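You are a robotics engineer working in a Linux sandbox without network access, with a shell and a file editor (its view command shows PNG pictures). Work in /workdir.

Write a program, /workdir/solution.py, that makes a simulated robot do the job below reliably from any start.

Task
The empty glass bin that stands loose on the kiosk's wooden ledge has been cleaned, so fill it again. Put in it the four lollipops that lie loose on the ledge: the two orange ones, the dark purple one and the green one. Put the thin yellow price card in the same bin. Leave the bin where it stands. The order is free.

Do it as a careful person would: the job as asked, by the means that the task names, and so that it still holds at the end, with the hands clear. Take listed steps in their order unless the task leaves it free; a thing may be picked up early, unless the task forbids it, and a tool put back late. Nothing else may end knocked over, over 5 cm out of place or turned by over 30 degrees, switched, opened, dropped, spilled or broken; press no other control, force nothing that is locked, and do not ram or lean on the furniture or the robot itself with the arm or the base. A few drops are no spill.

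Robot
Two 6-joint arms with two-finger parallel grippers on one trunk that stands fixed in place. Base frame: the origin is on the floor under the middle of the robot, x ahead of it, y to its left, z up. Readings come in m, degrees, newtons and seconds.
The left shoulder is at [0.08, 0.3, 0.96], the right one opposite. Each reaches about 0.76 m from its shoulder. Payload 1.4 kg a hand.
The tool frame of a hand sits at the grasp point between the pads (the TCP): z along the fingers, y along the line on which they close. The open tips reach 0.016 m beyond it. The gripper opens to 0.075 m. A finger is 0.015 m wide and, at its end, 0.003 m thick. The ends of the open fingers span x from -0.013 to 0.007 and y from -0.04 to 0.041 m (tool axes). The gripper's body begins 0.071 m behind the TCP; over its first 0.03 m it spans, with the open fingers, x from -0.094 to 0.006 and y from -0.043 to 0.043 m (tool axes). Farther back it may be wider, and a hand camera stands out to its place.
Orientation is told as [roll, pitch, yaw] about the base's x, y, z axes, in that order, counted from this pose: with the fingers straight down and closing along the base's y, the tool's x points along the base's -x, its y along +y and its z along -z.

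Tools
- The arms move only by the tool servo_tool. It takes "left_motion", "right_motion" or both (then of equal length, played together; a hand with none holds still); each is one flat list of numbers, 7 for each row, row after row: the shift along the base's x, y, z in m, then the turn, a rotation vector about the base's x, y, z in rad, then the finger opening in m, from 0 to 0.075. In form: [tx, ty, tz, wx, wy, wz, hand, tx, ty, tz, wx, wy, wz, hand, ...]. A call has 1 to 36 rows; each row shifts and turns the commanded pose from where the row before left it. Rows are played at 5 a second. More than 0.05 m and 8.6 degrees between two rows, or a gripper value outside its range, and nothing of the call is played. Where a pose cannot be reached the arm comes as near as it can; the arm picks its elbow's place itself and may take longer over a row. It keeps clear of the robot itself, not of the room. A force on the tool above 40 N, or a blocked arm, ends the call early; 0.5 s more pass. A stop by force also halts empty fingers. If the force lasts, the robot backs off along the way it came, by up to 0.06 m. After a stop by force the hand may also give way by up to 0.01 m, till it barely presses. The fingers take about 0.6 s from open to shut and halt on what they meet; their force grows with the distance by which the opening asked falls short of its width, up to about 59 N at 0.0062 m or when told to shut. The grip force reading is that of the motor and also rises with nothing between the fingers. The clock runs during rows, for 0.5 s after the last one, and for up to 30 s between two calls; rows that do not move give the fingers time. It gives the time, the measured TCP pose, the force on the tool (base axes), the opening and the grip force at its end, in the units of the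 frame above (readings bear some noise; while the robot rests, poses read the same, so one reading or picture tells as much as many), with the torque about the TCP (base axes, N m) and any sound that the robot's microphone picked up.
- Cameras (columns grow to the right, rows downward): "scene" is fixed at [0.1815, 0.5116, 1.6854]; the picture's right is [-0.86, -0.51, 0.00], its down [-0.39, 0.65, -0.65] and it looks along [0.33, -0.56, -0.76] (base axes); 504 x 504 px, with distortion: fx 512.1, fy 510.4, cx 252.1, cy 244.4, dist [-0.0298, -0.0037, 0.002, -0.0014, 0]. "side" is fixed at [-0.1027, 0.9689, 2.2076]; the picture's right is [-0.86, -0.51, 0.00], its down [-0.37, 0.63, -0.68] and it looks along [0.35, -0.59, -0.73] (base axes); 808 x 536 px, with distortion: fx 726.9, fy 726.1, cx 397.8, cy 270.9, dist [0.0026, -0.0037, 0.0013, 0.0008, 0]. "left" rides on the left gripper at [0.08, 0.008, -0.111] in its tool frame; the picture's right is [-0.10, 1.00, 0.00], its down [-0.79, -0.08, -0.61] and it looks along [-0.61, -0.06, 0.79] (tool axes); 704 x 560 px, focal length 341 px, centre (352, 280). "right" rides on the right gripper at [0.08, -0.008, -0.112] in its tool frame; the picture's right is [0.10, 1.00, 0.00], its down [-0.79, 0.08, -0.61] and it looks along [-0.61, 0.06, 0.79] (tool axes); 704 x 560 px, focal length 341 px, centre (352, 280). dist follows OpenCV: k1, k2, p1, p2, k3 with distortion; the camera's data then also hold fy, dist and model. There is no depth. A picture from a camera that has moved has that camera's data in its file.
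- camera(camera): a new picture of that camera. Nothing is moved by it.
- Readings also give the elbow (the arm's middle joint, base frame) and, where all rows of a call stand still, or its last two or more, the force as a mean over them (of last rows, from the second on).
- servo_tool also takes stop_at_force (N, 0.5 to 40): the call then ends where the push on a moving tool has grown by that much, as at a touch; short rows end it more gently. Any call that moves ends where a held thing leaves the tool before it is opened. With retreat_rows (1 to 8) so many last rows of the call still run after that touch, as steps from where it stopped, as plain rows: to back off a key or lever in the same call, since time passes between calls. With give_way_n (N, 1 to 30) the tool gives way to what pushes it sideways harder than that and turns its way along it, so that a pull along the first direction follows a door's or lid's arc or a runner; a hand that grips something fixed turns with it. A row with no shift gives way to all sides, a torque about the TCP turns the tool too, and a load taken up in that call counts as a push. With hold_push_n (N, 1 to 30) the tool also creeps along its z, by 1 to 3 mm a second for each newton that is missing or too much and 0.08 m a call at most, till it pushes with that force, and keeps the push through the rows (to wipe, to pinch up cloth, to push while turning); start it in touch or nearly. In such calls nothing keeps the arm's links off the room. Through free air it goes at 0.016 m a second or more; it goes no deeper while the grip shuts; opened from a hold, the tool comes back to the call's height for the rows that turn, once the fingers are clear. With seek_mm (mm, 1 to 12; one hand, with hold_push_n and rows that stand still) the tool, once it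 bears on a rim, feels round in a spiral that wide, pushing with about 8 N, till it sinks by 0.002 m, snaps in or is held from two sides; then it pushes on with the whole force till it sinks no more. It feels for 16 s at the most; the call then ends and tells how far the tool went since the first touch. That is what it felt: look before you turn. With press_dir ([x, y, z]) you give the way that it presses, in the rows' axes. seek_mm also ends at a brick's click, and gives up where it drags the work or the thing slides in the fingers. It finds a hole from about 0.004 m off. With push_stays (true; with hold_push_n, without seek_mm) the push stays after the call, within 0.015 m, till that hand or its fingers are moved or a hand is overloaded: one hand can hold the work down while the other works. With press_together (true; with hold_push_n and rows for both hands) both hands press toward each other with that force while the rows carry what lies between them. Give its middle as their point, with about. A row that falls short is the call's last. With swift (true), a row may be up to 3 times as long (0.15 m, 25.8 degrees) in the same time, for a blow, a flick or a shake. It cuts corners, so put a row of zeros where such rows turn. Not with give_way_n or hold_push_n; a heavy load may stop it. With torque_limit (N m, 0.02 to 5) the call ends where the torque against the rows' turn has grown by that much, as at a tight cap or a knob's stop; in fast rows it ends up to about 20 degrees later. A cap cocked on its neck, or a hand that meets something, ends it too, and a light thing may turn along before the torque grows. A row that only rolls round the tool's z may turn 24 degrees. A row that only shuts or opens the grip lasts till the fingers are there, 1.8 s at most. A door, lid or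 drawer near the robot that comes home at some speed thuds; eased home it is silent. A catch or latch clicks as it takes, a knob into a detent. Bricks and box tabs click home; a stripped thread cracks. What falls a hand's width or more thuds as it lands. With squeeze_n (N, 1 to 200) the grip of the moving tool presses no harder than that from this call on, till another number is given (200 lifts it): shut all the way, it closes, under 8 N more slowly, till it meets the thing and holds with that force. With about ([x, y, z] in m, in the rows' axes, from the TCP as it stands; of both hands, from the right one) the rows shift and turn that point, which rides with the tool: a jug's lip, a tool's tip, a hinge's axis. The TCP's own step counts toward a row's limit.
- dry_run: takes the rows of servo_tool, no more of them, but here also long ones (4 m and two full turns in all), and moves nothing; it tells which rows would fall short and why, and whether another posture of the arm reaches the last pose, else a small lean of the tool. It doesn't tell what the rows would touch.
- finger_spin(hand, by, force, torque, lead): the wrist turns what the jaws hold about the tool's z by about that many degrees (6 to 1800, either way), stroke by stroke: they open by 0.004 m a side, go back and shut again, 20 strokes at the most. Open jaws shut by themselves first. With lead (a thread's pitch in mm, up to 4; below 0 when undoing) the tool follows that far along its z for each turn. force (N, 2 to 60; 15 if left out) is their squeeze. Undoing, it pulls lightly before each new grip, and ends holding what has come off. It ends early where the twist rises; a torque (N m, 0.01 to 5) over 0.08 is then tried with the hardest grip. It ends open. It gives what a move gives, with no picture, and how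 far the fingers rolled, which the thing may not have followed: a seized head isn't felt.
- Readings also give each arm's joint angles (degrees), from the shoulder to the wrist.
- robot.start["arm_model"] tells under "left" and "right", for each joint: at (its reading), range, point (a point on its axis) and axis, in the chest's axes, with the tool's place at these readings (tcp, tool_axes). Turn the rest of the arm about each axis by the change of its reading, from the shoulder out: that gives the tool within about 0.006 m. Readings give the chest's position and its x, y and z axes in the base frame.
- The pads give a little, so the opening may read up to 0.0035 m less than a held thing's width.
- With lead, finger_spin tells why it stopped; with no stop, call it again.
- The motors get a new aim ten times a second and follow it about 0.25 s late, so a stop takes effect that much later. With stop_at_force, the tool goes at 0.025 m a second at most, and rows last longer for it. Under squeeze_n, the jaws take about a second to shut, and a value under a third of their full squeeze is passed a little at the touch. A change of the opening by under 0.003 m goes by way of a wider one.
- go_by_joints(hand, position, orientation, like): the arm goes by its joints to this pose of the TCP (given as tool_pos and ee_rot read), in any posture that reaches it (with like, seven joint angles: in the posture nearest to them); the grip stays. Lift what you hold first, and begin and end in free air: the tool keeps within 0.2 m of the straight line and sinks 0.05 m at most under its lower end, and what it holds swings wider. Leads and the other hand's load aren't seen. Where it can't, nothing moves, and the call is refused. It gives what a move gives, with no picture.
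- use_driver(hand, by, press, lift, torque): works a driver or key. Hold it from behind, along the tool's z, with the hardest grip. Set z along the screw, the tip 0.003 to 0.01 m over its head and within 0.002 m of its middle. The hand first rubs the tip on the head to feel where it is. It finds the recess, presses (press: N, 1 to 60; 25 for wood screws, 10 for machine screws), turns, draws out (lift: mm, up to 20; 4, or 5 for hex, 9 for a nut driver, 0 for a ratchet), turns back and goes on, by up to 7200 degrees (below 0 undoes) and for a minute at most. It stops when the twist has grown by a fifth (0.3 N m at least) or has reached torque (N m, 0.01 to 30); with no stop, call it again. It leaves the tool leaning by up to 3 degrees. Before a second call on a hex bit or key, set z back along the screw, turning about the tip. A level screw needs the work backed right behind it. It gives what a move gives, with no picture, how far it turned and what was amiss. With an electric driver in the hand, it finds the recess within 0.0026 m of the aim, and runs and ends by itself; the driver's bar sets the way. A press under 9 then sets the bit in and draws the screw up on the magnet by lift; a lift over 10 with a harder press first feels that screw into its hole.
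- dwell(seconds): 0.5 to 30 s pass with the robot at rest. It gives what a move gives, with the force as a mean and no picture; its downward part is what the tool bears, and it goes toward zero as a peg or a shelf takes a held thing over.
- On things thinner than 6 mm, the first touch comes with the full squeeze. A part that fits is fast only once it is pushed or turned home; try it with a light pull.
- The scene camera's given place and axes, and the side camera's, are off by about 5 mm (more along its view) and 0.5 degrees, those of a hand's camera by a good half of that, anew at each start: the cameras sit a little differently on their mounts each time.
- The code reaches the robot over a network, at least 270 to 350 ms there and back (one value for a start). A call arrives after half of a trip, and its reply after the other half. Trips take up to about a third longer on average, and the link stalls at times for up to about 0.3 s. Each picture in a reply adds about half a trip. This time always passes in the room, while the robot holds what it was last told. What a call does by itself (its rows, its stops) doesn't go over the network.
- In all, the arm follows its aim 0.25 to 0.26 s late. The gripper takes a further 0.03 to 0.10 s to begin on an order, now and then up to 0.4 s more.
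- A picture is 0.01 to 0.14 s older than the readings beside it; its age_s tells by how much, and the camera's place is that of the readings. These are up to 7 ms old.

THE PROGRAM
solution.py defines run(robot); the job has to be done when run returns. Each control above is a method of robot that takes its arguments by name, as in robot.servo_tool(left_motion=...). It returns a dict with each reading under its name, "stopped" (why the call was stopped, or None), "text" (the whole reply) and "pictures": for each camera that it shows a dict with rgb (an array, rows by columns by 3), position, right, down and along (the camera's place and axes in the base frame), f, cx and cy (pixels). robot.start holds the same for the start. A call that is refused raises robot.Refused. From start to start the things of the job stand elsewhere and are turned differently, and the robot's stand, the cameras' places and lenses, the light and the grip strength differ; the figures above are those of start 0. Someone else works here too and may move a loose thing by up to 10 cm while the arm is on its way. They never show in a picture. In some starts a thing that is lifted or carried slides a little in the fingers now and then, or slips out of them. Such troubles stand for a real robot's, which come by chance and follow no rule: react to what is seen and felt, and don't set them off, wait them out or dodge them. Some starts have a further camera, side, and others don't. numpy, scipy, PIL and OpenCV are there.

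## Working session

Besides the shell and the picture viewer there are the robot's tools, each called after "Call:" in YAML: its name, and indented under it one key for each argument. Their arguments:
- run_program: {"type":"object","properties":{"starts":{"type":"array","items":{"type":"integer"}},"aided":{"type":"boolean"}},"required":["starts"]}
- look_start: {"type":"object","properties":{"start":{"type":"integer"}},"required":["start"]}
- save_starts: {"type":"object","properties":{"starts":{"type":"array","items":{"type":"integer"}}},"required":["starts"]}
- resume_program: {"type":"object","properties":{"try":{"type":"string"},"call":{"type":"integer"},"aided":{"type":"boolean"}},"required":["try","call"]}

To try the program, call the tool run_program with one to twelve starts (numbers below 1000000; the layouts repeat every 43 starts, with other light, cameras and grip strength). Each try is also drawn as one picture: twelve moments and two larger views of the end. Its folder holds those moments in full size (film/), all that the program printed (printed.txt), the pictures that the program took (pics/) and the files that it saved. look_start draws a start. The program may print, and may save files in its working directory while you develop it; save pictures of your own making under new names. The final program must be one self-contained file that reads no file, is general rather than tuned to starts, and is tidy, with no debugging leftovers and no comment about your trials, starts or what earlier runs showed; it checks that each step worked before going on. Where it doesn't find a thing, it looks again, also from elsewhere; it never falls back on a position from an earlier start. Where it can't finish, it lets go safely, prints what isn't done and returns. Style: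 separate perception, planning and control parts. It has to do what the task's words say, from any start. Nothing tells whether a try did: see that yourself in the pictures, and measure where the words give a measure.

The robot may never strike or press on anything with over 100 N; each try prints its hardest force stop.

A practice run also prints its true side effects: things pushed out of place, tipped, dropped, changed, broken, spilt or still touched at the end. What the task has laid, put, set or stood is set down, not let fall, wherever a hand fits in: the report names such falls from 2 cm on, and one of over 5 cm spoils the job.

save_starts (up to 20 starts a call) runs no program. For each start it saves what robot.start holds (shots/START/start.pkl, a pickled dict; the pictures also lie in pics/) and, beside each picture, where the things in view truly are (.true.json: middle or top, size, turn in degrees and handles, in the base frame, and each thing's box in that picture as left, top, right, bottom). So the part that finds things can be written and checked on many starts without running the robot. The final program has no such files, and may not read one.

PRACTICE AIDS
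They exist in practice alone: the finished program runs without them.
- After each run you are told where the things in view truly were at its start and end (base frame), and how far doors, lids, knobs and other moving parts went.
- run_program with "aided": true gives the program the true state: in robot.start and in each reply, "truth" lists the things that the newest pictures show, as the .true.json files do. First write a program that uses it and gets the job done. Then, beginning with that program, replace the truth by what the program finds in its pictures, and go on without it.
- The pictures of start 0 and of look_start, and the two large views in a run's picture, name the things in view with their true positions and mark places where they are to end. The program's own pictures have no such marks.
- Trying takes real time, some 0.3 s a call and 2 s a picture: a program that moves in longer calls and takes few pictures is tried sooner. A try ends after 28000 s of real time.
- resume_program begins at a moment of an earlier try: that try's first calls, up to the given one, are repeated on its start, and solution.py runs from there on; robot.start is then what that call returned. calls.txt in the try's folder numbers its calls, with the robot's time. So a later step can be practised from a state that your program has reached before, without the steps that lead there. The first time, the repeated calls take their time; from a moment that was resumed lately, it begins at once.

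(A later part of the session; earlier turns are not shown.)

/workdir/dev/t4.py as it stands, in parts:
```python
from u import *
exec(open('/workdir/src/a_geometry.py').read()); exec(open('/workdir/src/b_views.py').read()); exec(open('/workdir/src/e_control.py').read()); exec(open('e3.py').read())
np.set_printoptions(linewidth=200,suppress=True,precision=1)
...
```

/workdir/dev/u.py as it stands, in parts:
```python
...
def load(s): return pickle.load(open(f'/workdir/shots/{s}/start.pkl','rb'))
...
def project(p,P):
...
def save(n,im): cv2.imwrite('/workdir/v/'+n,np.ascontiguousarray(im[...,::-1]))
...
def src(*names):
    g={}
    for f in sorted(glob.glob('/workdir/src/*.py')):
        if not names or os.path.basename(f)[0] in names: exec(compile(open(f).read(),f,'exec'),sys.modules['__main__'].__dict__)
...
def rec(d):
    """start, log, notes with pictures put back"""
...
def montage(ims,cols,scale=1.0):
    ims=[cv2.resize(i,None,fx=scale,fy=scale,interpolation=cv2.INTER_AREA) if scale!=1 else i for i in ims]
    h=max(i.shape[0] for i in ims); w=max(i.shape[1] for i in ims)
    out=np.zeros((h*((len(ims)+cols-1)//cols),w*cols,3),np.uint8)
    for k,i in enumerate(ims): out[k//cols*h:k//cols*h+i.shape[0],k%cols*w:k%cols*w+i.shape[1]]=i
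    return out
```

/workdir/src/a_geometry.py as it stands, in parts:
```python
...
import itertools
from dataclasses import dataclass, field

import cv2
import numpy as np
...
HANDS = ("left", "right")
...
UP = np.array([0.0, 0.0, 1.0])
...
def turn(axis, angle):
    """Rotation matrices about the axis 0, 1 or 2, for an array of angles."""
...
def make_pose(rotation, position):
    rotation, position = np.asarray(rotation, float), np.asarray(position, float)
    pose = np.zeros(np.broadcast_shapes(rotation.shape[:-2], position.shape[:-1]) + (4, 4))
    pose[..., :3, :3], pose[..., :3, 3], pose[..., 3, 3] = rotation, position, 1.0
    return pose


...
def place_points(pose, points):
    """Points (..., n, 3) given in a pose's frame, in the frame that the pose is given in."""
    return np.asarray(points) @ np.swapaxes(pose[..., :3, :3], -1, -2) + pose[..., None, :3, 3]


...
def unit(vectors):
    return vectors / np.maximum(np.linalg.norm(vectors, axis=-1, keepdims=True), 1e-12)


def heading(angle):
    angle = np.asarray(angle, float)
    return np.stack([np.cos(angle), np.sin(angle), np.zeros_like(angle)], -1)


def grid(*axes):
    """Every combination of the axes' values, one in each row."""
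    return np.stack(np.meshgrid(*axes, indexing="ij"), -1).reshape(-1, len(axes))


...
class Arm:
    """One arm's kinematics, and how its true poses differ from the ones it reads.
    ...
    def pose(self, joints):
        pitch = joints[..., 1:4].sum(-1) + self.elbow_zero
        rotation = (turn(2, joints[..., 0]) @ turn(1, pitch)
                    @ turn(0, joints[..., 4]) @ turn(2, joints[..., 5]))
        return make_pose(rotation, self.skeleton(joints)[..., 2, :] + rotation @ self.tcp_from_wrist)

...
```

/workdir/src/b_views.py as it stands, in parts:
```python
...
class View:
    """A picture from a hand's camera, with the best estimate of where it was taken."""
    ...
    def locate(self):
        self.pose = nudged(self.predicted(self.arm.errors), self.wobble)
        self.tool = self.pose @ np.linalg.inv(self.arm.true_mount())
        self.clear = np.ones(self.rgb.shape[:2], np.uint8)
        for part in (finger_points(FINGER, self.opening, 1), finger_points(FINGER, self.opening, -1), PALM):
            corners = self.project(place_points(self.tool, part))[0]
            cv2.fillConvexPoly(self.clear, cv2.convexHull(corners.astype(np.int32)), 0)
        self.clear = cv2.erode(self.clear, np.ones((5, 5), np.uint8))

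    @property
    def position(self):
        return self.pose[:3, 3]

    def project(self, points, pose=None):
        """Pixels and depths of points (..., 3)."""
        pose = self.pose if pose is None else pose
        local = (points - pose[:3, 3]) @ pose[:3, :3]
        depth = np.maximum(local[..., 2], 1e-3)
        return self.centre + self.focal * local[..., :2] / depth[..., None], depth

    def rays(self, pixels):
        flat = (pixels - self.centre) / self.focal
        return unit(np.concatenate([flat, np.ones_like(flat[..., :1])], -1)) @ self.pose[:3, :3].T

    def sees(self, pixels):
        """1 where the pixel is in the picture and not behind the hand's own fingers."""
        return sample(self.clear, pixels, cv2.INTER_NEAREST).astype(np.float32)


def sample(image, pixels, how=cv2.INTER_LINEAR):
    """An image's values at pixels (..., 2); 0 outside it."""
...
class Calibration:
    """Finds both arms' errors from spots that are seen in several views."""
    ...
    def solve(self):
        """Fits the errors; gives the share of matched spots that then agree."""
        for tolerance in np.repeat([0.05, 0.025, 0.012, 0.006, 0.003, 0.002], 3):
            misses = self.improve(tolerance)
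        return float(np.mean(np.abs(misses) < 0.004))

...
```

View /workdir/v/m.png

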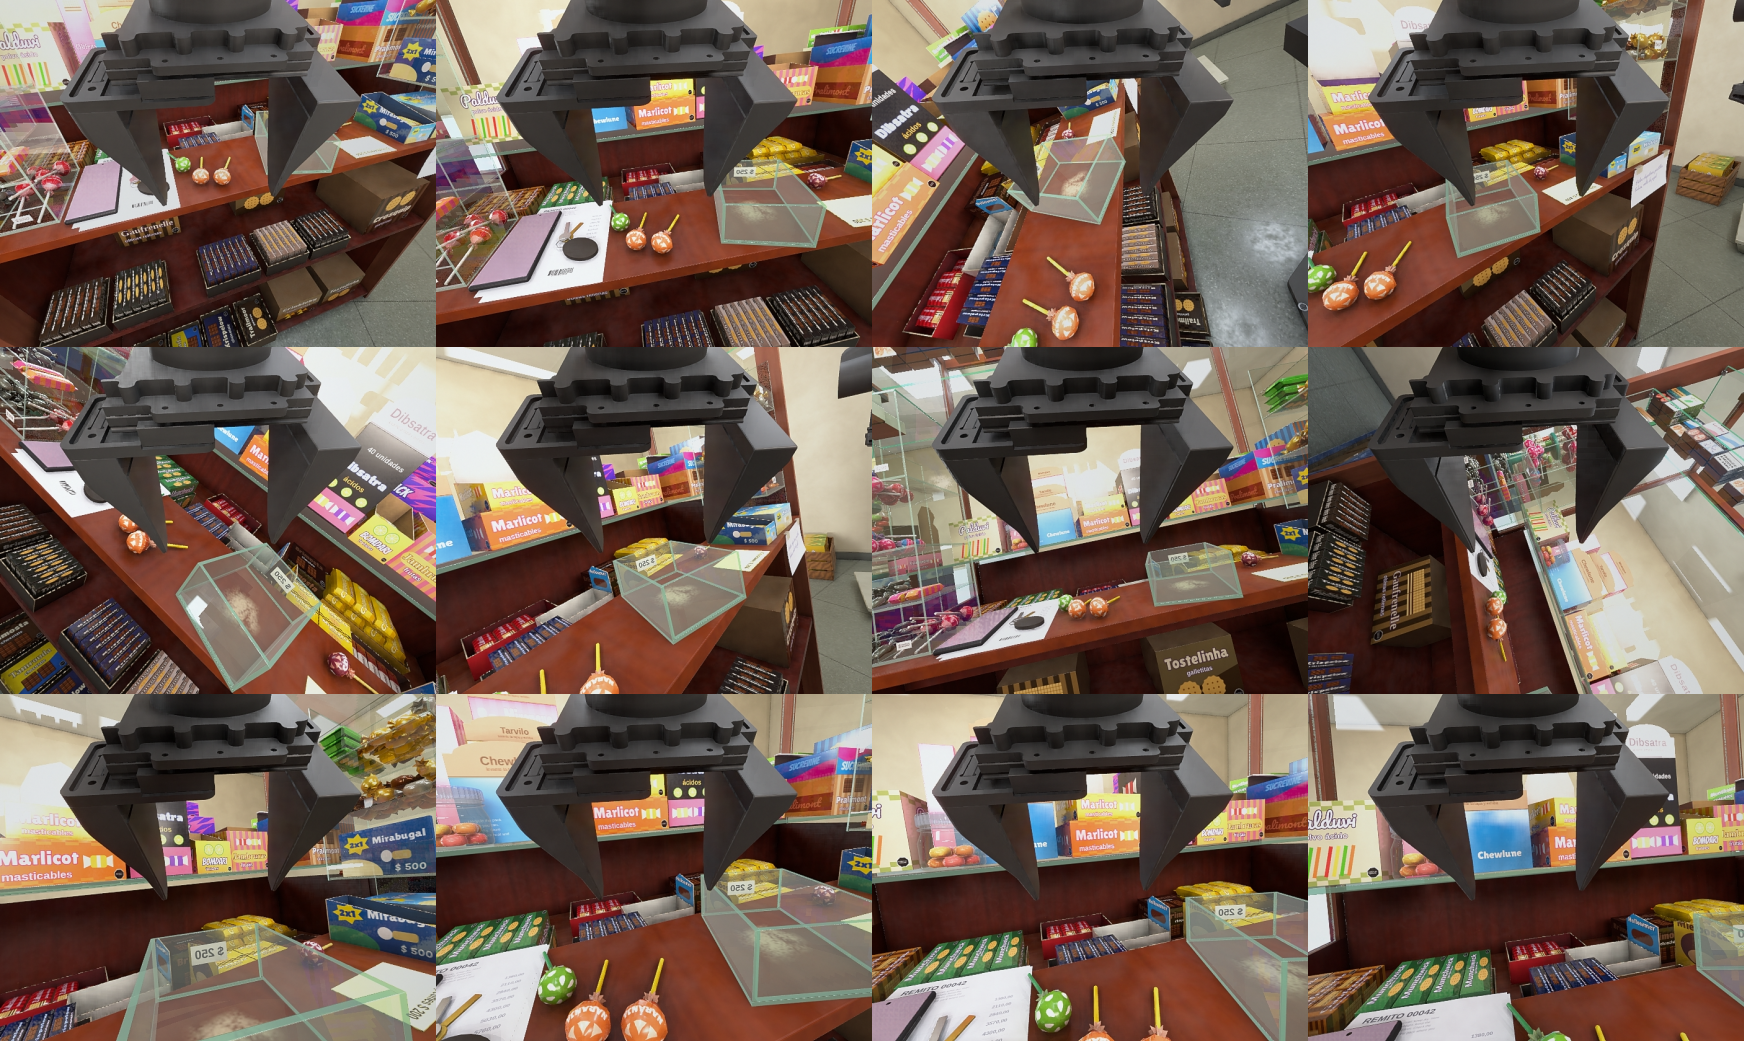

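```bash
cd /workdir/dev && rm -f sfm1.pkl sfm2.pkl && cat > cache.py <<'E'
from u import *
src('a','b')
def things(T):
    out={'lol':[]}
    for t in T:
        n=t['name']
        if n=='price card': out['card']=t
        elif 'glass bin' in n and 'top' in t and abs(t['top'][1])<0.25 and t['top'][2]<0.95: out['bin']=t
        elif 'lollipop' in n and abs(t['centre'][1])<0.33 and t['centre'][2]<0.96: out['lol'].append(t)
    return out
def build(d):
    st,log,notes=rec(d); arms={h:Arm(st,h) for h in HANDS}; V=[]; last=st; tr={}
    for n,kw,r in log:
        for c,p in r['pictures'].items():
            if c in HANDS: V.append(View(p,arms[c],last[c+'_opening'])); V[-1].file=p['file']
        if n!='camera': last=r
        t=things(r.get('truth',[]))
        if len(t['lol'])==4: tr['lol']=sorted(t['lol'],key=lambda t:t['centre'][1])
        for k in ('card','bin'):
            if k in t: tr[k]=t[k]
    return st,arms,V,tr
def cached(d):
    st,arms,V,tr=build(d); f=f'/workdir/runs/{d}/cal.pkl'
    if not os.path.exists(f):
        Calibration(arms,V[:16]).solve()
        pickle.dump(([arms[h].errors for h in HANDS],[v.wobble for v in V]),open(f,'wb'))
    e,w=pickle.load(open(f,'rb'))
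    for h,x in zip(HANDS,e): arms[h].errors=x
    for v,x in zip(V,w): v.wobble=x; v.locate()
    return st,arms,V,tr
RUNS=[f'006_start{s}' for s in (0,2,3,4,5,6,8,10,12,22,25,26)]
def head(t): return np.array([*(np.array(t['centre'])-0.0352*heading(np.radians(t['yaw'])))[:2],0.9445])
E
cat > t5.py <<'E'
exec(open('cache.py').read())
rows=[]
for d in RUNS:
    st,arms,V,tr=cached(d); print(d,len(V),tr.keys())
    L=tr['lol']; g=[t for t in L if 'dotted' in t['name']][0]; o=[t for t in L[1:] if t is not g]
    for t,vs in ((L[0],(9,10,12,4)),(o[0],(1,2,3)),(g,(0,1,2,16+3))):
        for i in vs:
            v=V[min(i,len(V)-1)]; uv,z=v.project(np.array(t['centre'])); r=0.065*v.focal/z
            M=np.array([[-r/70,0,uv[0]+r],[0,-r/70,uv[1]+r]])
            rows.append(cv2.warpAffine(v.rgb,M,(140,140),flags=cv2.WARP_INVERSE_MAP|cv2.INTER_LINEAR))
save('m.png',montage(rows,11))
E
time python3 t5.py
```

```text
006_start0 23 dict_keys(['lol', 'card', 'bin'])
006_start2 21 dict_keys(['lol', 'card', 'bin'])
006_start3 23 dict_keys(['lol', 'card', 'bin'])
006_start4 23 dict_keys(['lol', 'card', 'bin'])
006_start5 23 dict_keys(['lol', 'card', 'bin'])
006_start6 23 dict_keys(['lol', 'card', 'bin'])
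006_start8 23 dict_keys(['lol', 'card', 'bin'])
006_start10 23 dict_keys(['lol', 'card', 'bin'])
006_start12 23 dict_keys(['lol', 'card', 'bin'])
006_start22 23 dict_keys(['lol', 'card', 'bin'])
006_start25 23 dict_keys(['lol', 'card', 'bin'])
006_start26 23 dict_keys(['lol', 'card', 'bin'])
real	2m3.948s
user	2m41.629s
sys	0m13.292s
```

View /workdir/v/m.png

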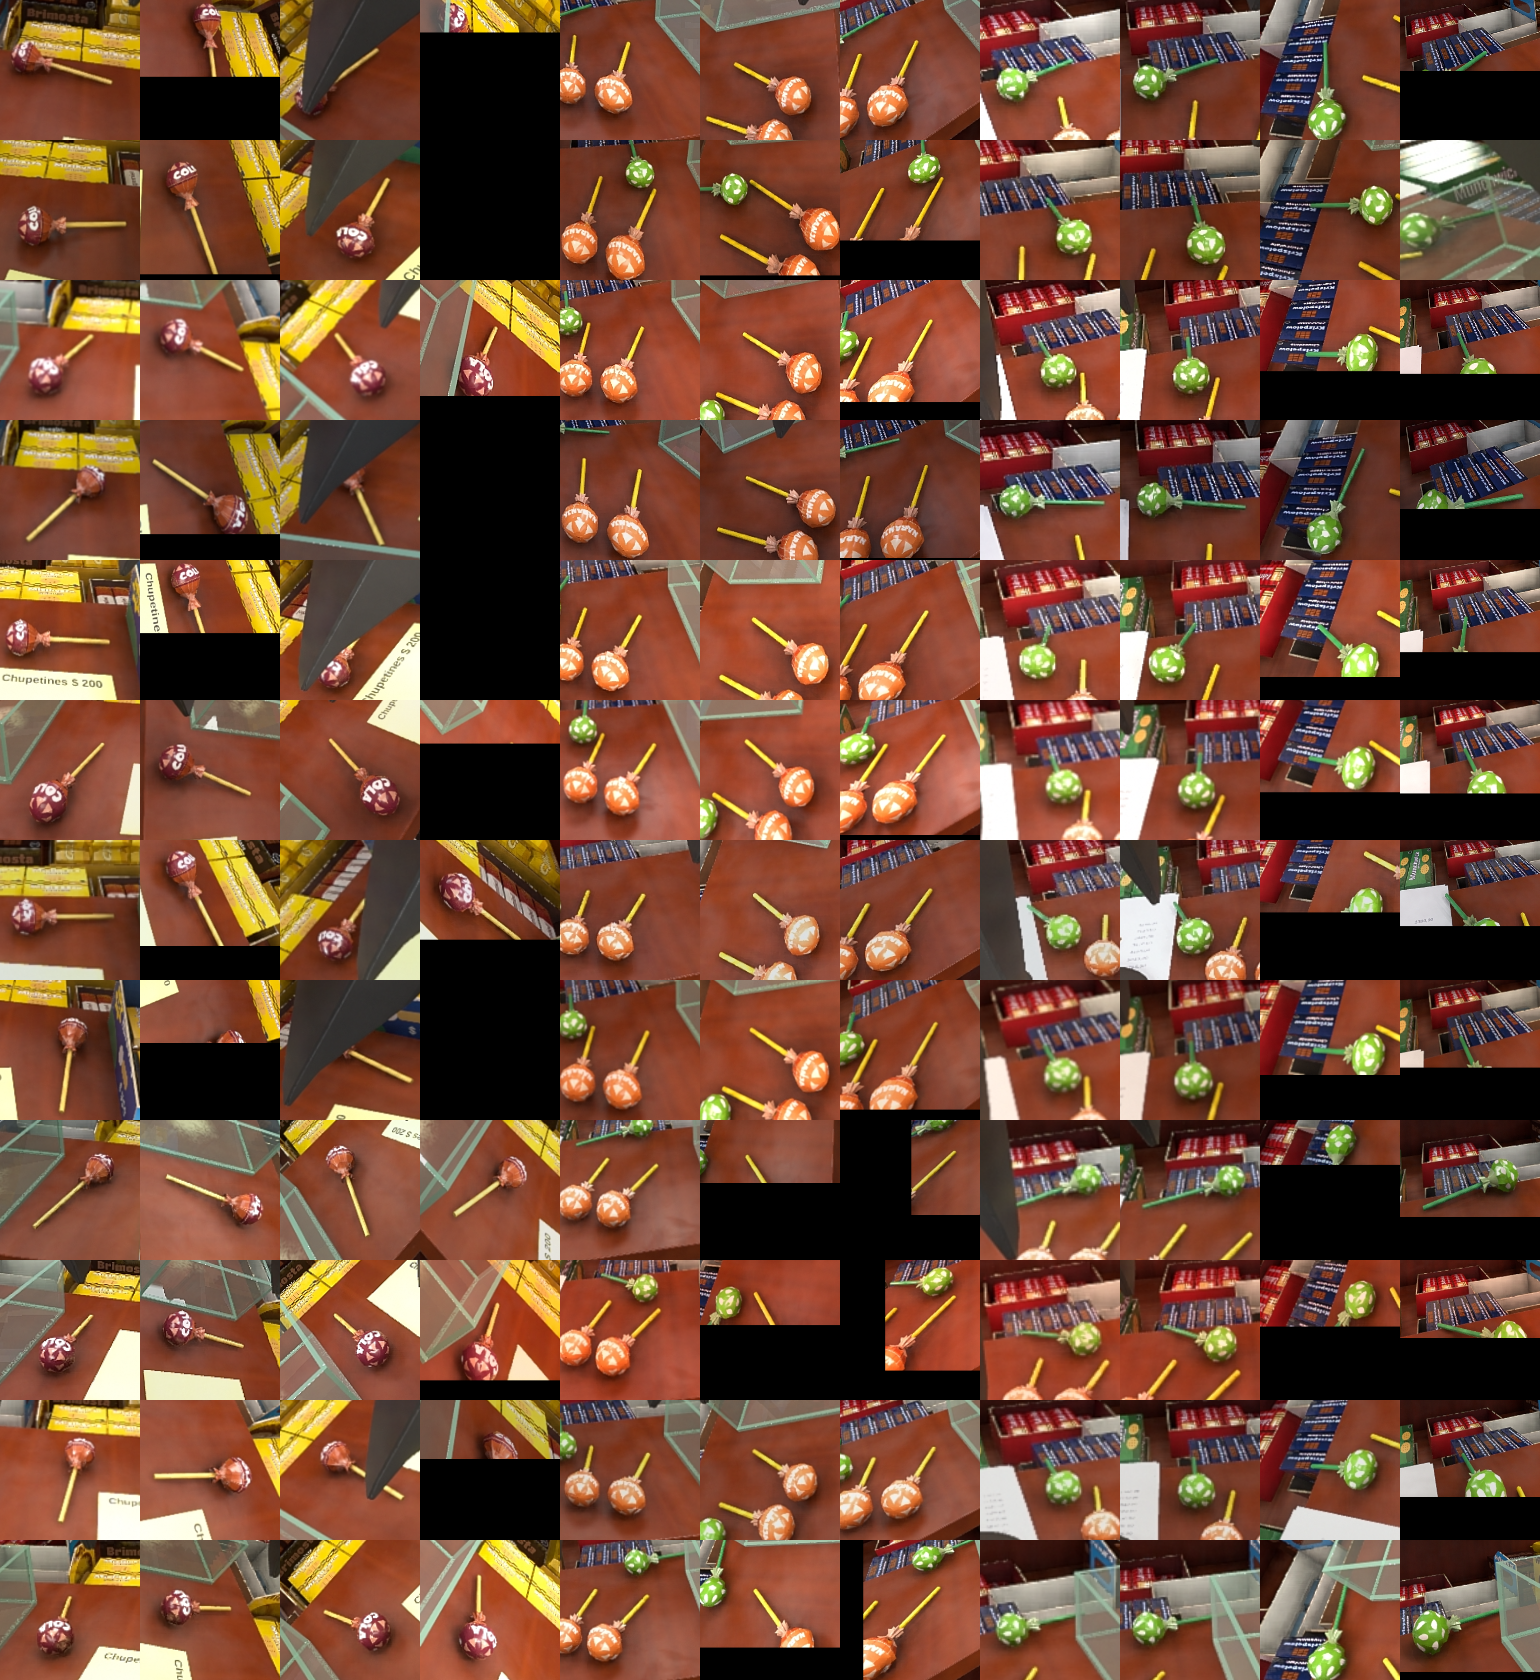

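```bash
cd /workdir/dev && cat > t6.py <<'E'
exec(open('cache.py').read())
def ramp(v,lo,hi): return np.clip((v-lo)/(hi-lo),0,1)
def cues(rgb):
    l=np.log(cv2.GaussianBlur(rgb.astype(np.float32),(0,0),0.6)+10)
    a,b=l[...,0]-l[...,1],l[...,1]-l[...,2]
    return a,b,l[...,1]
ims=[]
for d,i in (('006_start8',1),('006_start12',9),('006_start22',12)):
    st,arms,V,tr=cached(d); v=V[i]; a,b,g=cues(v.rgb)
    def show(x,lo,hi): return cv2.applyColorMap((ramp(x,lo,hi)*255).astype(np.uint8),cv2.COLORMAP_TURBO)[::-1,::-1,::-1]
    ims+=[(v.rgb*(0.5+0.5*v.clear[...,None])).astype(np.uint8)[::-1,::-1],show(a,-0.5,1.25),show(b,-0.5,1.25)]
save('m.png',montage([i[120:] for i in ims],3,0.9))
E
python3 t6.py
```

```text
(no output)
```

View /workdir/v/m.png

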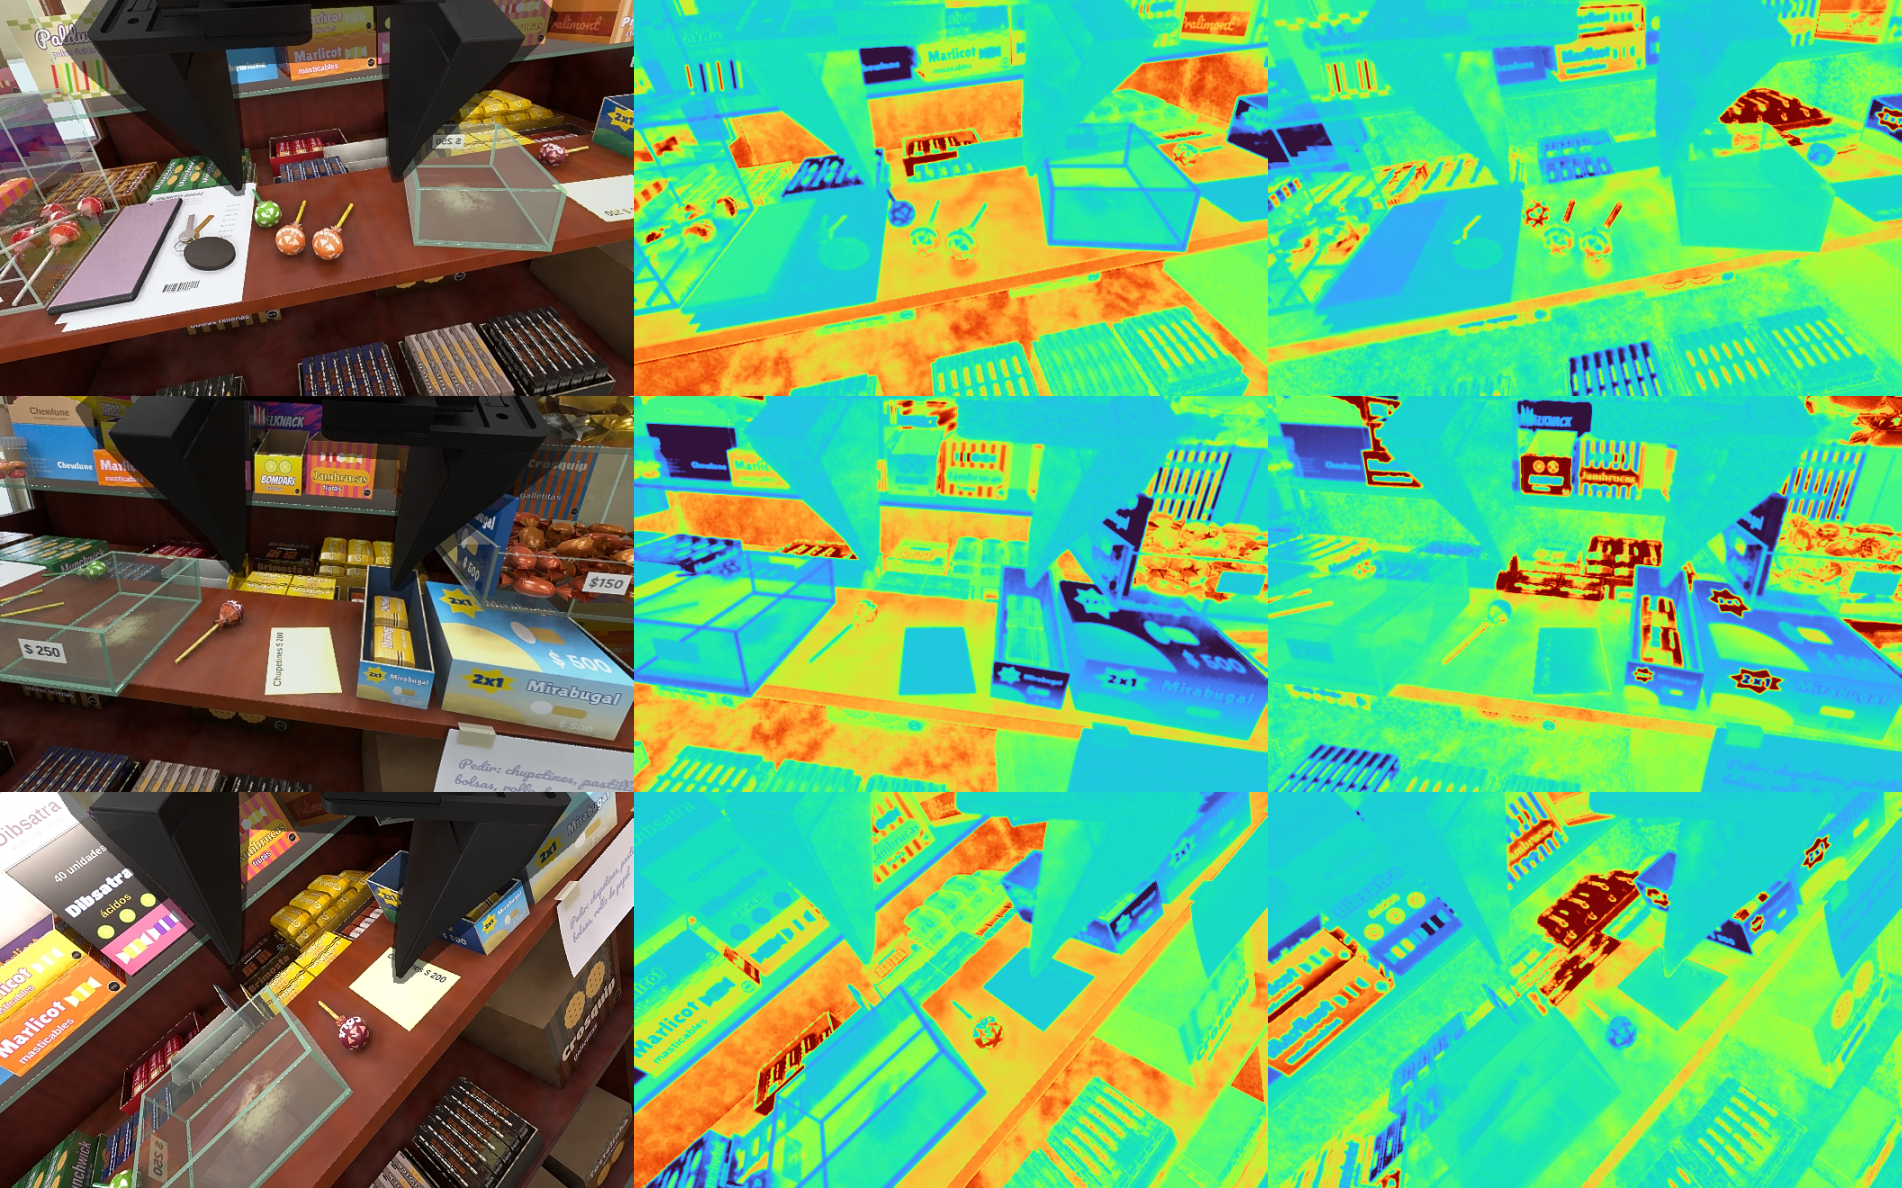

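```bash
cd /workdir && cat > src/c_things.py <<'E'


# ======================================================================================
# Perception: the things on the ledge
# ======================================================================================

LEDGE_TOP = 0.93
HEAD_RADIUS = 0.0145
STICK_LENGTH = 0.0855
STICK_AXIS = np.array([np.cos(0.145), 0.0, -np.sin(0.145)])
BIN_OUTER = np.array([0.160, 0.120])
BIN_WALL = 0.005
BIN_HEIGHT = 0.065
BIN_FLOOR = 0.004
CARD_SIZE = np.array([0.100, 0.070])
SEARCH_AREA = np.array([[0.40, -0.42], [0.80, 0.42]])


def ramp(values, zero, one):
    return np.clip((values - zero) / (one - zero), 0.0, 1.0)


def thin_lines(image):
    """What stands out from its surroundings as a thin line."""
    disc = cv2.getStructuringElement(cv2.MORPH_ELLIPSE, (17, 17))
    return cv2.morphologyEx(image, cv2.MORPH_TOPHAT, disc)


def colour_cues(rgb):
    """For each pixel, from 0 to 1, how much it looks like each material."""
    light = np.log(cv2.GaussianBlur(rgb.astype(np.float32), (0, 0), 0.6) + 10)
    red, yellow = light[..., 0] - light[..., 1], light[..., 1] - light[..., 2]
    wood = red > min(0.6, np.percentile(red, 95))
    bright = light[..., 1] - np.percentile(light[..., 1][wood], 80)
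    cues = {
        "orange": ramp(bright, 0.15, 0.55) * ramp(red, 0.0, 0.12) * ramp(yellow - red, 0.55, 0.3),
        "green": ramp(red, 0.12, -0.05) * ramp(yellow, 0.1, 0.35),
        "purple": ramp(yellow - 0.3 * red, 0.0, -0.15) * ramp(red, -0.05, 0.1),
        "blue": ramp(red + yellow, -0.15, -0.4),
        "stick": ramp(thin_lines(ramp(yellow - 0.6 * np.maximum(red, 0), -0.2, 0.7)), 0.08, 0.45),
        "glass": ramp(thin_lines(-red), 0.03, 0.3) * ramp(red, 0.25, 0.0),
        "card": ramp(bright, 0.3, 0.9) * ramp(np.abs(red), 0.5, 0.15) * ramp(yellow, 0.8, 0.5),
    }
    cues = {name: cv2.GaussianBlur(cue.astype(np.float32), (0, 0), 1.0) for name, cue in cues.items()}
    return {**cues, "light": light}


def read_cue(view, cue, points):
    """A cue's values at points (..., 3), and their weights: none where hidden, more where near."""
    pixels, depth = view.project(points)
    return sample(view.cues[cue], pixels), view.sees(pixels) * np.minimum(0.25 / depth, 1.5) ** 2


def frame_of(places):
    """Poses for places given as (x, y, z, yaw)."""
    return make_pose(turn(2, places[..., 3]), places[..., :3])


def outline(size, height, count=10):
    """Points round a level rectangle."""
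    along = (np.arange(count) + 0.5) / count - 0.5
    flat = np.vstack([grid(along, [-0.5, 0.5]), grid([-0.5, 0.5], along)]) * size
    return np.column_stack([flat, np.full(len(flat), height)])


@dataclass
class Shape:
    """How a kind of thing looks: cues expected (weight above 0) or not at points in its own frame."""
    name: str
    height: float
    half_turns: int
    least_score: float
    layers: list

    def score(self, views, places):
        total = 0.0
        for cue, weight, points in self.layers:
            spots = place_points(frame_of(places), points)
            total = total + weight * weighted_mean([read_cue(view, cue, spots) for view in views])
        return total


class LollipopShape(Shape):
    """A lollipop, with its frame in the middle of its head and x along its stick."""

    def __init__(self, colour):
        head = np.vstack([radius * heading(np.arange(8) * np.pi / 4) for radius in (0.005, 0.010)])
        super().__init__(colour, HEAD_RADIUS, 2, 0.4, [
            (colour, 0.4, head),
            ("stick", 0.5, np.outer(np.linspace(0.032, 0.082, 14), STICK_AXIS)),
            ("stick", -0.1, np.outer(np.linspace(0.089, 0.097, 3), STICK_AXIS))])

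    def score(self, views, places):
        beyond, contrast = [], []
        for view in views:
            across = unit(np.cross(places[..., :3] - view.position, UP))
            upward = unit(np.cross(across, places[..., :3] - view.position))
            ring = heading(np.arange(24) * np.pi / 12)[:, :2] @ np.stack([across, upward], -2)
            inner, outer = (places[..., None, :3] + (HEAD_RADIUS + gap) * ring for gap in (-0.0015, 0.0015))
            (inside, weight), (outside, _) = read_cue(view, "light", inner), read_cue(view, "light", outer)
            contrast.append((np.minimum(np.linalg.norm(inside - outside, axis=-1) / 0.6, 1.0), weight))
            beyond.append(read_cue(view, self.name, outer))
        return super().score(views, places) + 0.3 * weighted_mean(contrast) - 0.3 * weighted_mean(beyond)


def weighted_mean(readings):
    """The mean over several views' (values, weights) and their last axis; little seen counts less."""
    total = sum((values * weights).mean(-1) for values, weights in readings)
    return total / np.maximum(sum(weights.mean(-1) for _, weights in readings), 0.35)


BIN = Shape("bin", 0.0, 1, 0.3, [
    ("glass", 0.6, outline(BIN_OUTER - BIN_WALL, BIN_HEIGHT - 0.001)),
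    ("glass", 0.2, grid(*np.outer(BIN_OUTER - BIN_WALL, [-0.5, 0.5]), np.linspace(0.01, 0.055, 5))),
    ("glass", 0.2, outline(BIN_OUTER - BIN_WALL, 0.002))])
CARD = Shape("card", 0.001, 1, 0.55, [
    ("card", 1.0, np.vstack([outline(CARD_SIZE - gap, 0.0) for gap in (0.002, 0.007)])),
    ("card", -1.0, np.vstack([outline(CARD_SIZE + gap, 0.0) for gap in (0.002, 0.007)]))])
LOLLIPOPS = {colour: LollipopShape(colour) for colour in ("orange", "green", "purple")}


@dataclass(eq=False)
class Thing:
    shape: Shape
    place: np.ndarray
    score: float

    @property
    def position(self):
        return self.place[:3]

    @property
    def frame(self):
        return frame_of(self.place)


def climb(score, start, steps):
    """The values near `start` with the best score, and that score; a step of 0 holds a value."""
    moves = grid(*[[0.0, -step, step] if step else [0.0] for step in steps])
    best, scale = np.array(start, float), 1.0
    for _ in range(30):
        scores = score(best + scale * moves)
        best = best + scale * moves[scores.argmax()]
        scale = scale if scores.argmax() else scale / 2
        if scale < 0.1:
            break
    return best, float(scores.max())


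def refine(shape, views, place, free_height=False):
    steps = [0.003, 0.003, 0.003 * free_height, 0.05]
    return Thing(shape, *climb(lambda places: shape.score(views, places), place, steps))


def likely_places(shape, views, area, floor, count):
    """The places in an area where a shape's template best fits the views, seen from above."""
    cell, reach = 0.003, 35
    xs, ys = (np.arange(low - reach * cell, high + reach * cell, cell) for low, high in area.T)
    yaws = np.radians(np.arange(0, 180 * shape.half_turns, 5))
    fits = np.zeros((len(yaws), len(xs), len(ys)), np.float32)
    for cue, weight, points in shape.layers:
        plane = grid(xs, ys, [floor + shape.height + points[:, 2].mean()])[:, None]
        plan = weighted_mean([read_cue(view, cue, plane) for view in views]).reshape(len(xs), len(ys))
        plan = cv2.GaussianBlur(plan.astype(np.float32), (0, 0), 0.6)
        for fit, yaw in zip(fits, yaws):
            kernel = np.zeros((2 * reach + 1,) * 2, np.float32)
            cells = np.rint(points @ turn(2, yaw).T / cell).astype(int) + reach
            np.add.at(kernel, (cells[:, 0], cells[:, 1]), weight / len(points))
            fit += cv2.filter2D(plan, -1, kernel)
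    best = fits.max(0)
    peaks = (best == cv2.dilate(best, np.ones((9, 9))))[reach:-reach, reach:-reach]
    cells = np.argwhere(peaks) + reach
    cells = cells[np.argsort(-best[tuple(cells.T)])[:count]]
    return [np.array([xs[i], ys[j], floor + shape.height, yaws[fits[:, i, j].argmax()]]) for i, j in cells]


def find(shape, views, area=SEARCH_AREA, floor=LEDGE_TOP, free_height=False):
    """The things of a shape that the views show in an area, the clearest first."""
    found = [refine(shape, views, place, free_height) for place in likely_places(shape, views, area, floor, 6)]
    kept = []
    for thing in sorted(found, key=lambda thing: -thing.score):
        apart = all(np.linalg.norm(thing.position - other.position) > 0.024 for other in kept)
        if apart and thing.score > shape.least_score:
            kept.append(thing)
    return kept
E
python3 - <<'E'
s=open('/workdir/src/b_views.py').read()
s=s.replace('''    @property
    def position(self):
        return self.pose[:3, 3]

    def project''','''    @property
    def position(self):
        return self.pose[:3, 3]

    @cached_property
    def cues(self):
        return colour_cues(self.rgb)

    def project''')
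open('/workdir/src/b_views.py','w').write(s)
s=open('/workdir/src/a_geometry.py').read()
s=s.replace("from dataclasses import dataclass, field\n","from dataclasses import dataclass, field\nfrom functools import cached_property\n")
open('/workdir/src/a_geometry.py','w').write(s)
E
cd dev; sed -i "s/^src('a','b')/src()/" cache.py; cat > t7.py <<'E'
exec(open('cache.py').read())
import time
np.set_printoptions(linewidth=200,suppress=True,precision=1)
def truth_of(tr):
    L=tr['lol']; g=[t for t in L if 'dotted' in t['name']][0]
    T={'purple':[L[0]],'green':[g],'orange':[t for t in L[1:] if t is not g]}
    T={k:[np.r_[head(t),np.radians(t['yaw'])] for t in v] for k,v in T.items()}
    T['card']=[np.r_[tr['card']['centre'],np.radians(tr['card']['yaw'])]]
    T['bin']=[np.r_[tr['bin']['top'][:2],0.93,np.radians(tr['bin']['yaw']+90)]]
    return T
SH=[BIN,CARD,*LOLLIPOPS.values()]
if __name__=='__main__':
  for d in RUNS:
    st,arms,V,tr=cached(d); T=truth_of(tr); t0=time.time(); A=[];B=[];s=''; Y=[]
    for sh in SH:
        ls=sh.least_score; sh.least_score=0; F=find(sh,V[:16],free_height=True); sh.least_score=ls
        n=len(T[sh.name]); s+=f' {sh.name[:3]} '+' '.join('%.2f'%f.score for f in F[:n])+'|'+' '.join('%.2f'%f.score for f in F[n:n+1])
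        for t in T[sh.name]:
            f=min(F[:n],key=lambda f:np.linalg.norm(f.position-t[:3])); A.append(f.position); B.append(t[:3]); p=np.pi*sh.half_turns
            Y.append(np.degrees((f.place[3]-t[3]+p/2)%p-p/2))
    A,B=np.array(A),np.array(B); Q=Rotation.align_vectors(B-B.mean(0),A-A.mean(0))[0]; e=Q.apply(A-A.mean(0))-(B-B.mean(0))
    print(d[4:],s,'%.0fs'%(time.time()-t0),(A-B).mean(0)*1e3,np.degrees(Q.as_rotvec())); print('    ',*(e*1e3),np.array(Y))
E
python3 t7.py
```

```text
start0  bin 0.65|0.31 car 0.72|0.52 ora 1.03 1.00|0.70 gre 1.00|0.57 pur 0.72|0.68 30s [ 7.1  8.1 -3.7] [-0.1 -0.8 -0.6]
     [0.5 0.1 0.5] [ 0.6  0.8 -0.6] [-0.2 -0.9 -0.2] [-1.1 -0.3  0.7] [ 1.5 -0.3 -0.8] [-1.2  0.8  0.5] [ 0.7  0.7  0.  -0.3 -1.  -1.6]
start2  bin 0.66|0.35 car 0.76|0.41 ora 1.06 1.03|0.86 gre 0.94|0.68 pur 0.85|0.77 30s [-15.4  -5.   -0. ] [-0.  -1.6  0.4]
     [0.5 0.5 0.7] [-0.   0.9 -0.5] [-0.1 -0.7 -0.3] [-0.8 -0.6  0.5] [ 0.7 -0.3 -0.8] [-0.3  0.2  0.4] [-0.7 -0.6 -1.8 -1.8 -0.5 -1.7]
start3  bin 0.66|0.28 car 0.66|0.46 ora 1.01 0.97|0.62 gre 0.90|0.56 pur 0.78|0.56 30s [-2.2  1.9 -5.2] [ 0.  -2.7 -0.2]
     [0.2 0.  0.6] [-0.4  0.6  0.3] [-0.6  0.3 -0.5] [-1.  -0.5  0.2] [ 1.3 -0.7  0.1] [ 0.6  0.3 -0.7] [ 0.   0.5 -1.4 -0.7 -0.  -1.2]
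start4  bin 0.66|0.29 car 0.75|0.48 ora 1.07 1.05|0.98 gre 0.99|0.60 pur 0.68|0.64 30s [ -6.9 102.3  -3.7] [  1.  -6. -34.]
     [-77.8 -72.3  -6.7] [-175.2  -16.2  -19.7] [ 19.5 -72.   -4.4] [ 35.4 -85.2  -1. ] [  22.9 -161.6    9.4] [175.2 407.3  22.5] [  0.6   0.   -0.4  -1.1  -0.3 155. ]
start5  bin 0.63|0.30 car 0.74|0.49 ora 1.00 0.95|0.78 gre 0.94|0.56 pur 0.81|0.58 26s [-9.8  9.  -5.4] [-0.1 -2.  -1. ]
     [ 1.4 -0.3  1.2] [-0.5  0.9 -0.4] [-1.3 -0.6 -0. ] [-0.8 -0.2  0.1] [ 1.2 -0.1 -0.6] [-0.1  0.2 -0.2] [ 0.7  1.1 -0.  -0.3 -0.5 -1. ]
start6  bin 0.62|0.27 car 0.76|0.50 ora 1.00 0.93|0.84 gre 0.91|0.59 pur 0.93|0.61 26s [ 0.3 -5.7 -2.4] [ 0.1 -0.7  0.3]
     [-0.3  0.2  1.3] [-0.3  1.2  0.2] [-0.1 -0.7  0.4] [-0.4 -0.6  0.6] [ 0.3 -0.8 -1.4] [ 0.8  0.7 -1. ] [ 0.1  0.  -1.8 -2.1 -0.7 -0.4]
start8  bin 0.53|0.36 car 0.65|0.45 ora 0.97 0.82|0.77 gre 0.74|0.62 pur 0.87|0.60 18s [-10.7  -1.1  -2.7] [ 0.2 -0.9 -1.4]
     [2.4 5.8 0.9] [-1.9  6.6 -0.2] [5.  5.4 0.1] [-10.5 -29.1   0.1] [ 6.6  5.7 -0.9] [-1.6  5.6  0.1] [ -0.2   0.4  -1.1 -16.1  -0.3  -1.7]
start10  bin 0.60|0.31 car 0.73|0.48 ora 1.05 0.98|0.94 gre 0.90|0.58 pur 0.75|0.62 15s [-9.4  0.  -4. ] [ 0.1 -1.9 -0.3]
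     [0.7 0.2 0.6] [-0.4  0.8 -0.8] [-0.3 -0.5 -0. ] [-0.6 -0.5  0.5] [ 0.6 -0.8 -0.7] [0.1 0.8 0.4] [ 0.  -0.1 -1.4 -1.4 -0.7 -0.6]
start12  bin 0.63|0.34 car 0.67|0.47 ora 0.95 0.93|0.51 gre 0.89|0.53 pur 0.61|0.57 17s [26.2 33.8 -3.1] [  1.8  -4.1 -14.6]
     [-29.6 -24.3  -5.7] [-83.7 -15.2 -14.9] [  7.3 -22.9  -2.2] [ -8.2 -57.5  -2.2] [ -4.5 -57.7   4.5] [118.7 177.6  20.4] [ -0.4  -0.3  -1.4 -16.4   1.8  24.6]
start22  bin 0.51|0.34 car 0.69|0.48 ora 1.00 0.85|0.63 gre 0.70|0.55 pur 0.78|0.61 21s [ 1.6 -2.5 -5.9] [-0.3  0.6  0.3]
     [ 0.8  0.3 -0.1] [-0.8  0.6  0.5] [ 0.8 -0.3  0. ] [-1.   0.1  0.1] [-0.4 -0.9 -0. ] [ 0.6  0.2 -0.4] [ 0.4 -0.1 -2.9 -3.2 80.9 -0.5]
start25  bin 0.64|0.34 car 0.63|0.50 ora 1.00 0.95|0.93 gre 0.92|0.62 pur 0.61|0.61 27s [ 0.8 90.4 -0.7] [  2.   -8.2 -30.1]
     [-60.7 -69.7 -10.3] [-167.9  -29.1  -27.9] [  8.4 -73.9  -4.8] [ 23.5 -86.5  -0. ] [  21.  -122.9    7.1] [175.7 382.   35.8] [  0.1  -0.7  -2.1  -1.4  -0.9 112. ]
start26  bin 0.59|0.37 car 0.71|0.47 ora 0.97 0.64|0.55 gre 0.84|0.56 pur 0.53|0.53 22s [11.5 51.1 -5.2] [ 1.9 -5.1 -9.3]
     [-24.5 -39.7  -4.9] [-53.8 -32.9 -15.3] [ -2.6 -37.9  -2.8] [  1.4 -41.   -0.2] [-10.8 -55.9   5. ] [ 90.3 207.4  18.2] [   0.4   -0.1   -1.1  -45.    -1.  -108.4]
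```

```bash
cd /workdir/dev && cat > t8.py <<'E'
exec(open('t7.py').read().split("if __name__")[0])
for d in RUNS:
    st,arms,V,tr=cached(d); T=truth_of(tr); V=V[:16]
    b=find(BIN,V,np.array([[0.45,-0.12],[0.72,0.12]]),free_height=True)[0]; off=np.r_[b.position-T['bin'][0][:3],0]
    def sc(shape):
      def f(p):
        fr=make_pose(turn(2,p[:,3])@turn(1,p[:,4]*0)@np.eye(3),p[:,:3]); fr[:,:3,:3]=turn(0,p[:,4])@turn(1,p[:,5])@fr[:,:3,:3]
        return sum(w*weighted_mean([read_cue(v,c,place_points(fr,pts)) for v in V]) for c,w,pts in shape.layers)
      return f
    p,s=climb(sc(BIN),np.r_[b.place,0,0],[.001,.001,.001,.01,.01,.01])
    out=[]
    for sh in SH:
        for t in T[sh.name]:
            f=refine(sh,V,t+off,True); out.append('%s x%.2f %.1f'%(sh.name[:3],t[0],(f.place[2]-t[2])*1e3))
    print(d[4:],np.degrees(p[4:]),*out)
E
python3 t8.py
```

```text
start0 [0.2 0.3] bin x0.56 -3.0 car x0.55 -4.1 ora x0.53 -3.0 ora x0.55 -2.2 gre x0.65 -5.3 pur x0.66 -4.9
start2 [-0.1  0.3] bin x0.52 0.7 car x0.48 0.7 ora x0.48 0.4 ora x0.50 1.1 gre x0.57 -1.9 pur x0.56 0.0
start3 [0.  0.4] bin x0.56 -4.1 car x0.58 -5.2 ora x0.53 -4.1 ora x0.55 -3.7 gre x0.63 -7.9 pur x0.59 -6.7
start4 [-0.1  0.8] bin x0.54 -3.4 car x0.49 -3.8 ora x0.48 -3.4 ora x0.50 -3.0 gre x0.63 -5.6 pur x0.60 -3.4
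start5 [0.1 0.6] bin x0.59 -4.9 car x0.55 -5.3 ora x0.53 -3.8 ora x0.55 -4.1 gre x0.63 -7.5 pur x0.60 -7.1
start6 [-0.2  0.7] bin x0.63 -1.9 car x0.55 -1.5 ora x0.53 -1.9 ora x0.55 -1.5 gre x0.63 -4.9 pur x0.52 -2.6
start8 [-0.2  0.6] bin x0.63 -1.9 car x0.59 -1.5 ora x0.58 -2.6 ora x0.60 -3.4 gre x0.65 -4.9 pur x0.68 -2.6
start10 [-0.1  0.8] bin x0.56 -3.4 car x0.54 -3.4 ora x0.53 -3.4 ora x0.55 -3.0 gre x0.63 -6.8 pur x0.62 -5.3
start12 [-0.1  0.8] bin x0.61 -4.1 car x0.61 -4.5 ora x0.58 -4.5 ora x0.60 -4.5 gre x0.73 -6.8 pur x0.66 -4.9
start22 [-0.1  0.5] bin x0.64 -6.0 car x0.62 -6.4 ora x0.58 -5.2 ora x0.60 -5.2 gre x0.68 -6.4 pur x0.61 -7.1
start25 [0.1 0.4] bin x0.61 -1.1 car x0.59 -1.5 ora x0.58 -1.1 ora x0.60 -0.7 gre x0.67 -3.4 pur x0.67 -2.6
start26 [-0.1  0.9] bin x0.61 -5.6 car x0.59 -6.4 ora x0.58 -6.8 ora x0.60 -7.1 gre x0.71 -8.2 pur x0.62 -7.9
```

```bash
cd /workdir/dev && cat > t9.py <<'E'
exec(open('t7.py').read().split("if __name__")[0])
ims=[]
for d in RUNS[:12]:
    st,arms,V,tr=cached(d); T=truth_of(tr); V=V[:16]
    b=find(BIN,V,np.array([[0.45,-0.12],[0.72,0.12]]),free_height=True)[0]; off=b.position-T['bin'][0][:3]
    ox=round((T['orange'][0][0]-0.5345)/0.05)*0.05
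    xs=np.arange(-0.03,0.22,0.001); zs=np.arange(0.95,0.88,-0.001); ys=np.linspace(-0.2,0.2,21)
    P=grid(0.5+ox+xs,ys,zs).reshape(len(xs),len(ys),len(zs),3).transpose(2,0,1,3)+off
    R=[]
    for v in V:
        n=unit(np.cross(P-v.position,[0,1,0]))*0.0012
        (a,w),(b_,w2)=read_cue(v,'light',P+n),read_cue(v,'light',P-n)
        R.append((np.minimum(np.linalg.norm(a-b_,axis=-1)/0.25,1),w*w2))
    M=weighted_mean(R); ims.append(cv2.resize(cv2.applyColorMap((ramp(M,0.1,0.9)*255).astype(np.uint8),cv2.COLORMAP_TURBO)[...,::-1],None,fx=2,fy=2))
    m=M[:,:60]; k=np.unravel_index(m[10:30].argmax(),(20,60)); k2=np.unravel_index(m[32:].argmax(),m[32:].shape); k3=np.unravel_index(M[10:30,200:].argmax(),(20,50))
    print(d,'top',xs[k[1]].round(3),zs[10+k[0]].round(3),m[10:30].max().round(2),'low',xs[k2[1]].round(3),zs[32+k2[0]].round(3),m[32:].max().round(2),'back',xs[200+k3[1]].round(3),zs[10+k3[0]].round(3))
save('m.png',montage(ims,3))
E
python3 t9.py
```

```text
006_start0 top -0.019 0.938 0.88 low -0.001 0.913 0.88 back 0.188 0.928
006_start2 top -0.013 0.921 0.86 low -0.001 0.914 0.88 back 0.189 0.928
006_start3 top -0.016 0.936 0.84 low -0.001 0.913 0.94 back 0.189 0.928
006_start4 top -0.001 0.931 0.96 low -0.001 0.912 0.98 back 0.189 0.926
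006_start5 top 0.001 0.928 0.81 low -0.001 0.913 0.92 back 0.189 0.926
006_start6 top 0.001 0.928 1.0 low -0.001 0.915 1.0 back 0.188 0.928
006_start8 top -0.001 0.929 0.94 low 0.0 0.912 0.99 back 0.191 0.926
006_start10 top -0.018 0.923 0.77 low -0.002 0.914 0.82 back 0.186 0.928
006_start12 top 0.001 0.927 0.89 low -0.002 0.914 1.0 back 0.19 0.926
006_start22 top -0.001 0.93 1.0 low -0.001 0.913 1.0 back 0.188 0.928
006_start25 top 0.0 0.929 0.85 low -0.001 0.913 0.96 back 0.187 0.929
006_start26 top -0.02 0.936 0.84 low 0.0 0.913 0.95 back 0.188 0.927
```

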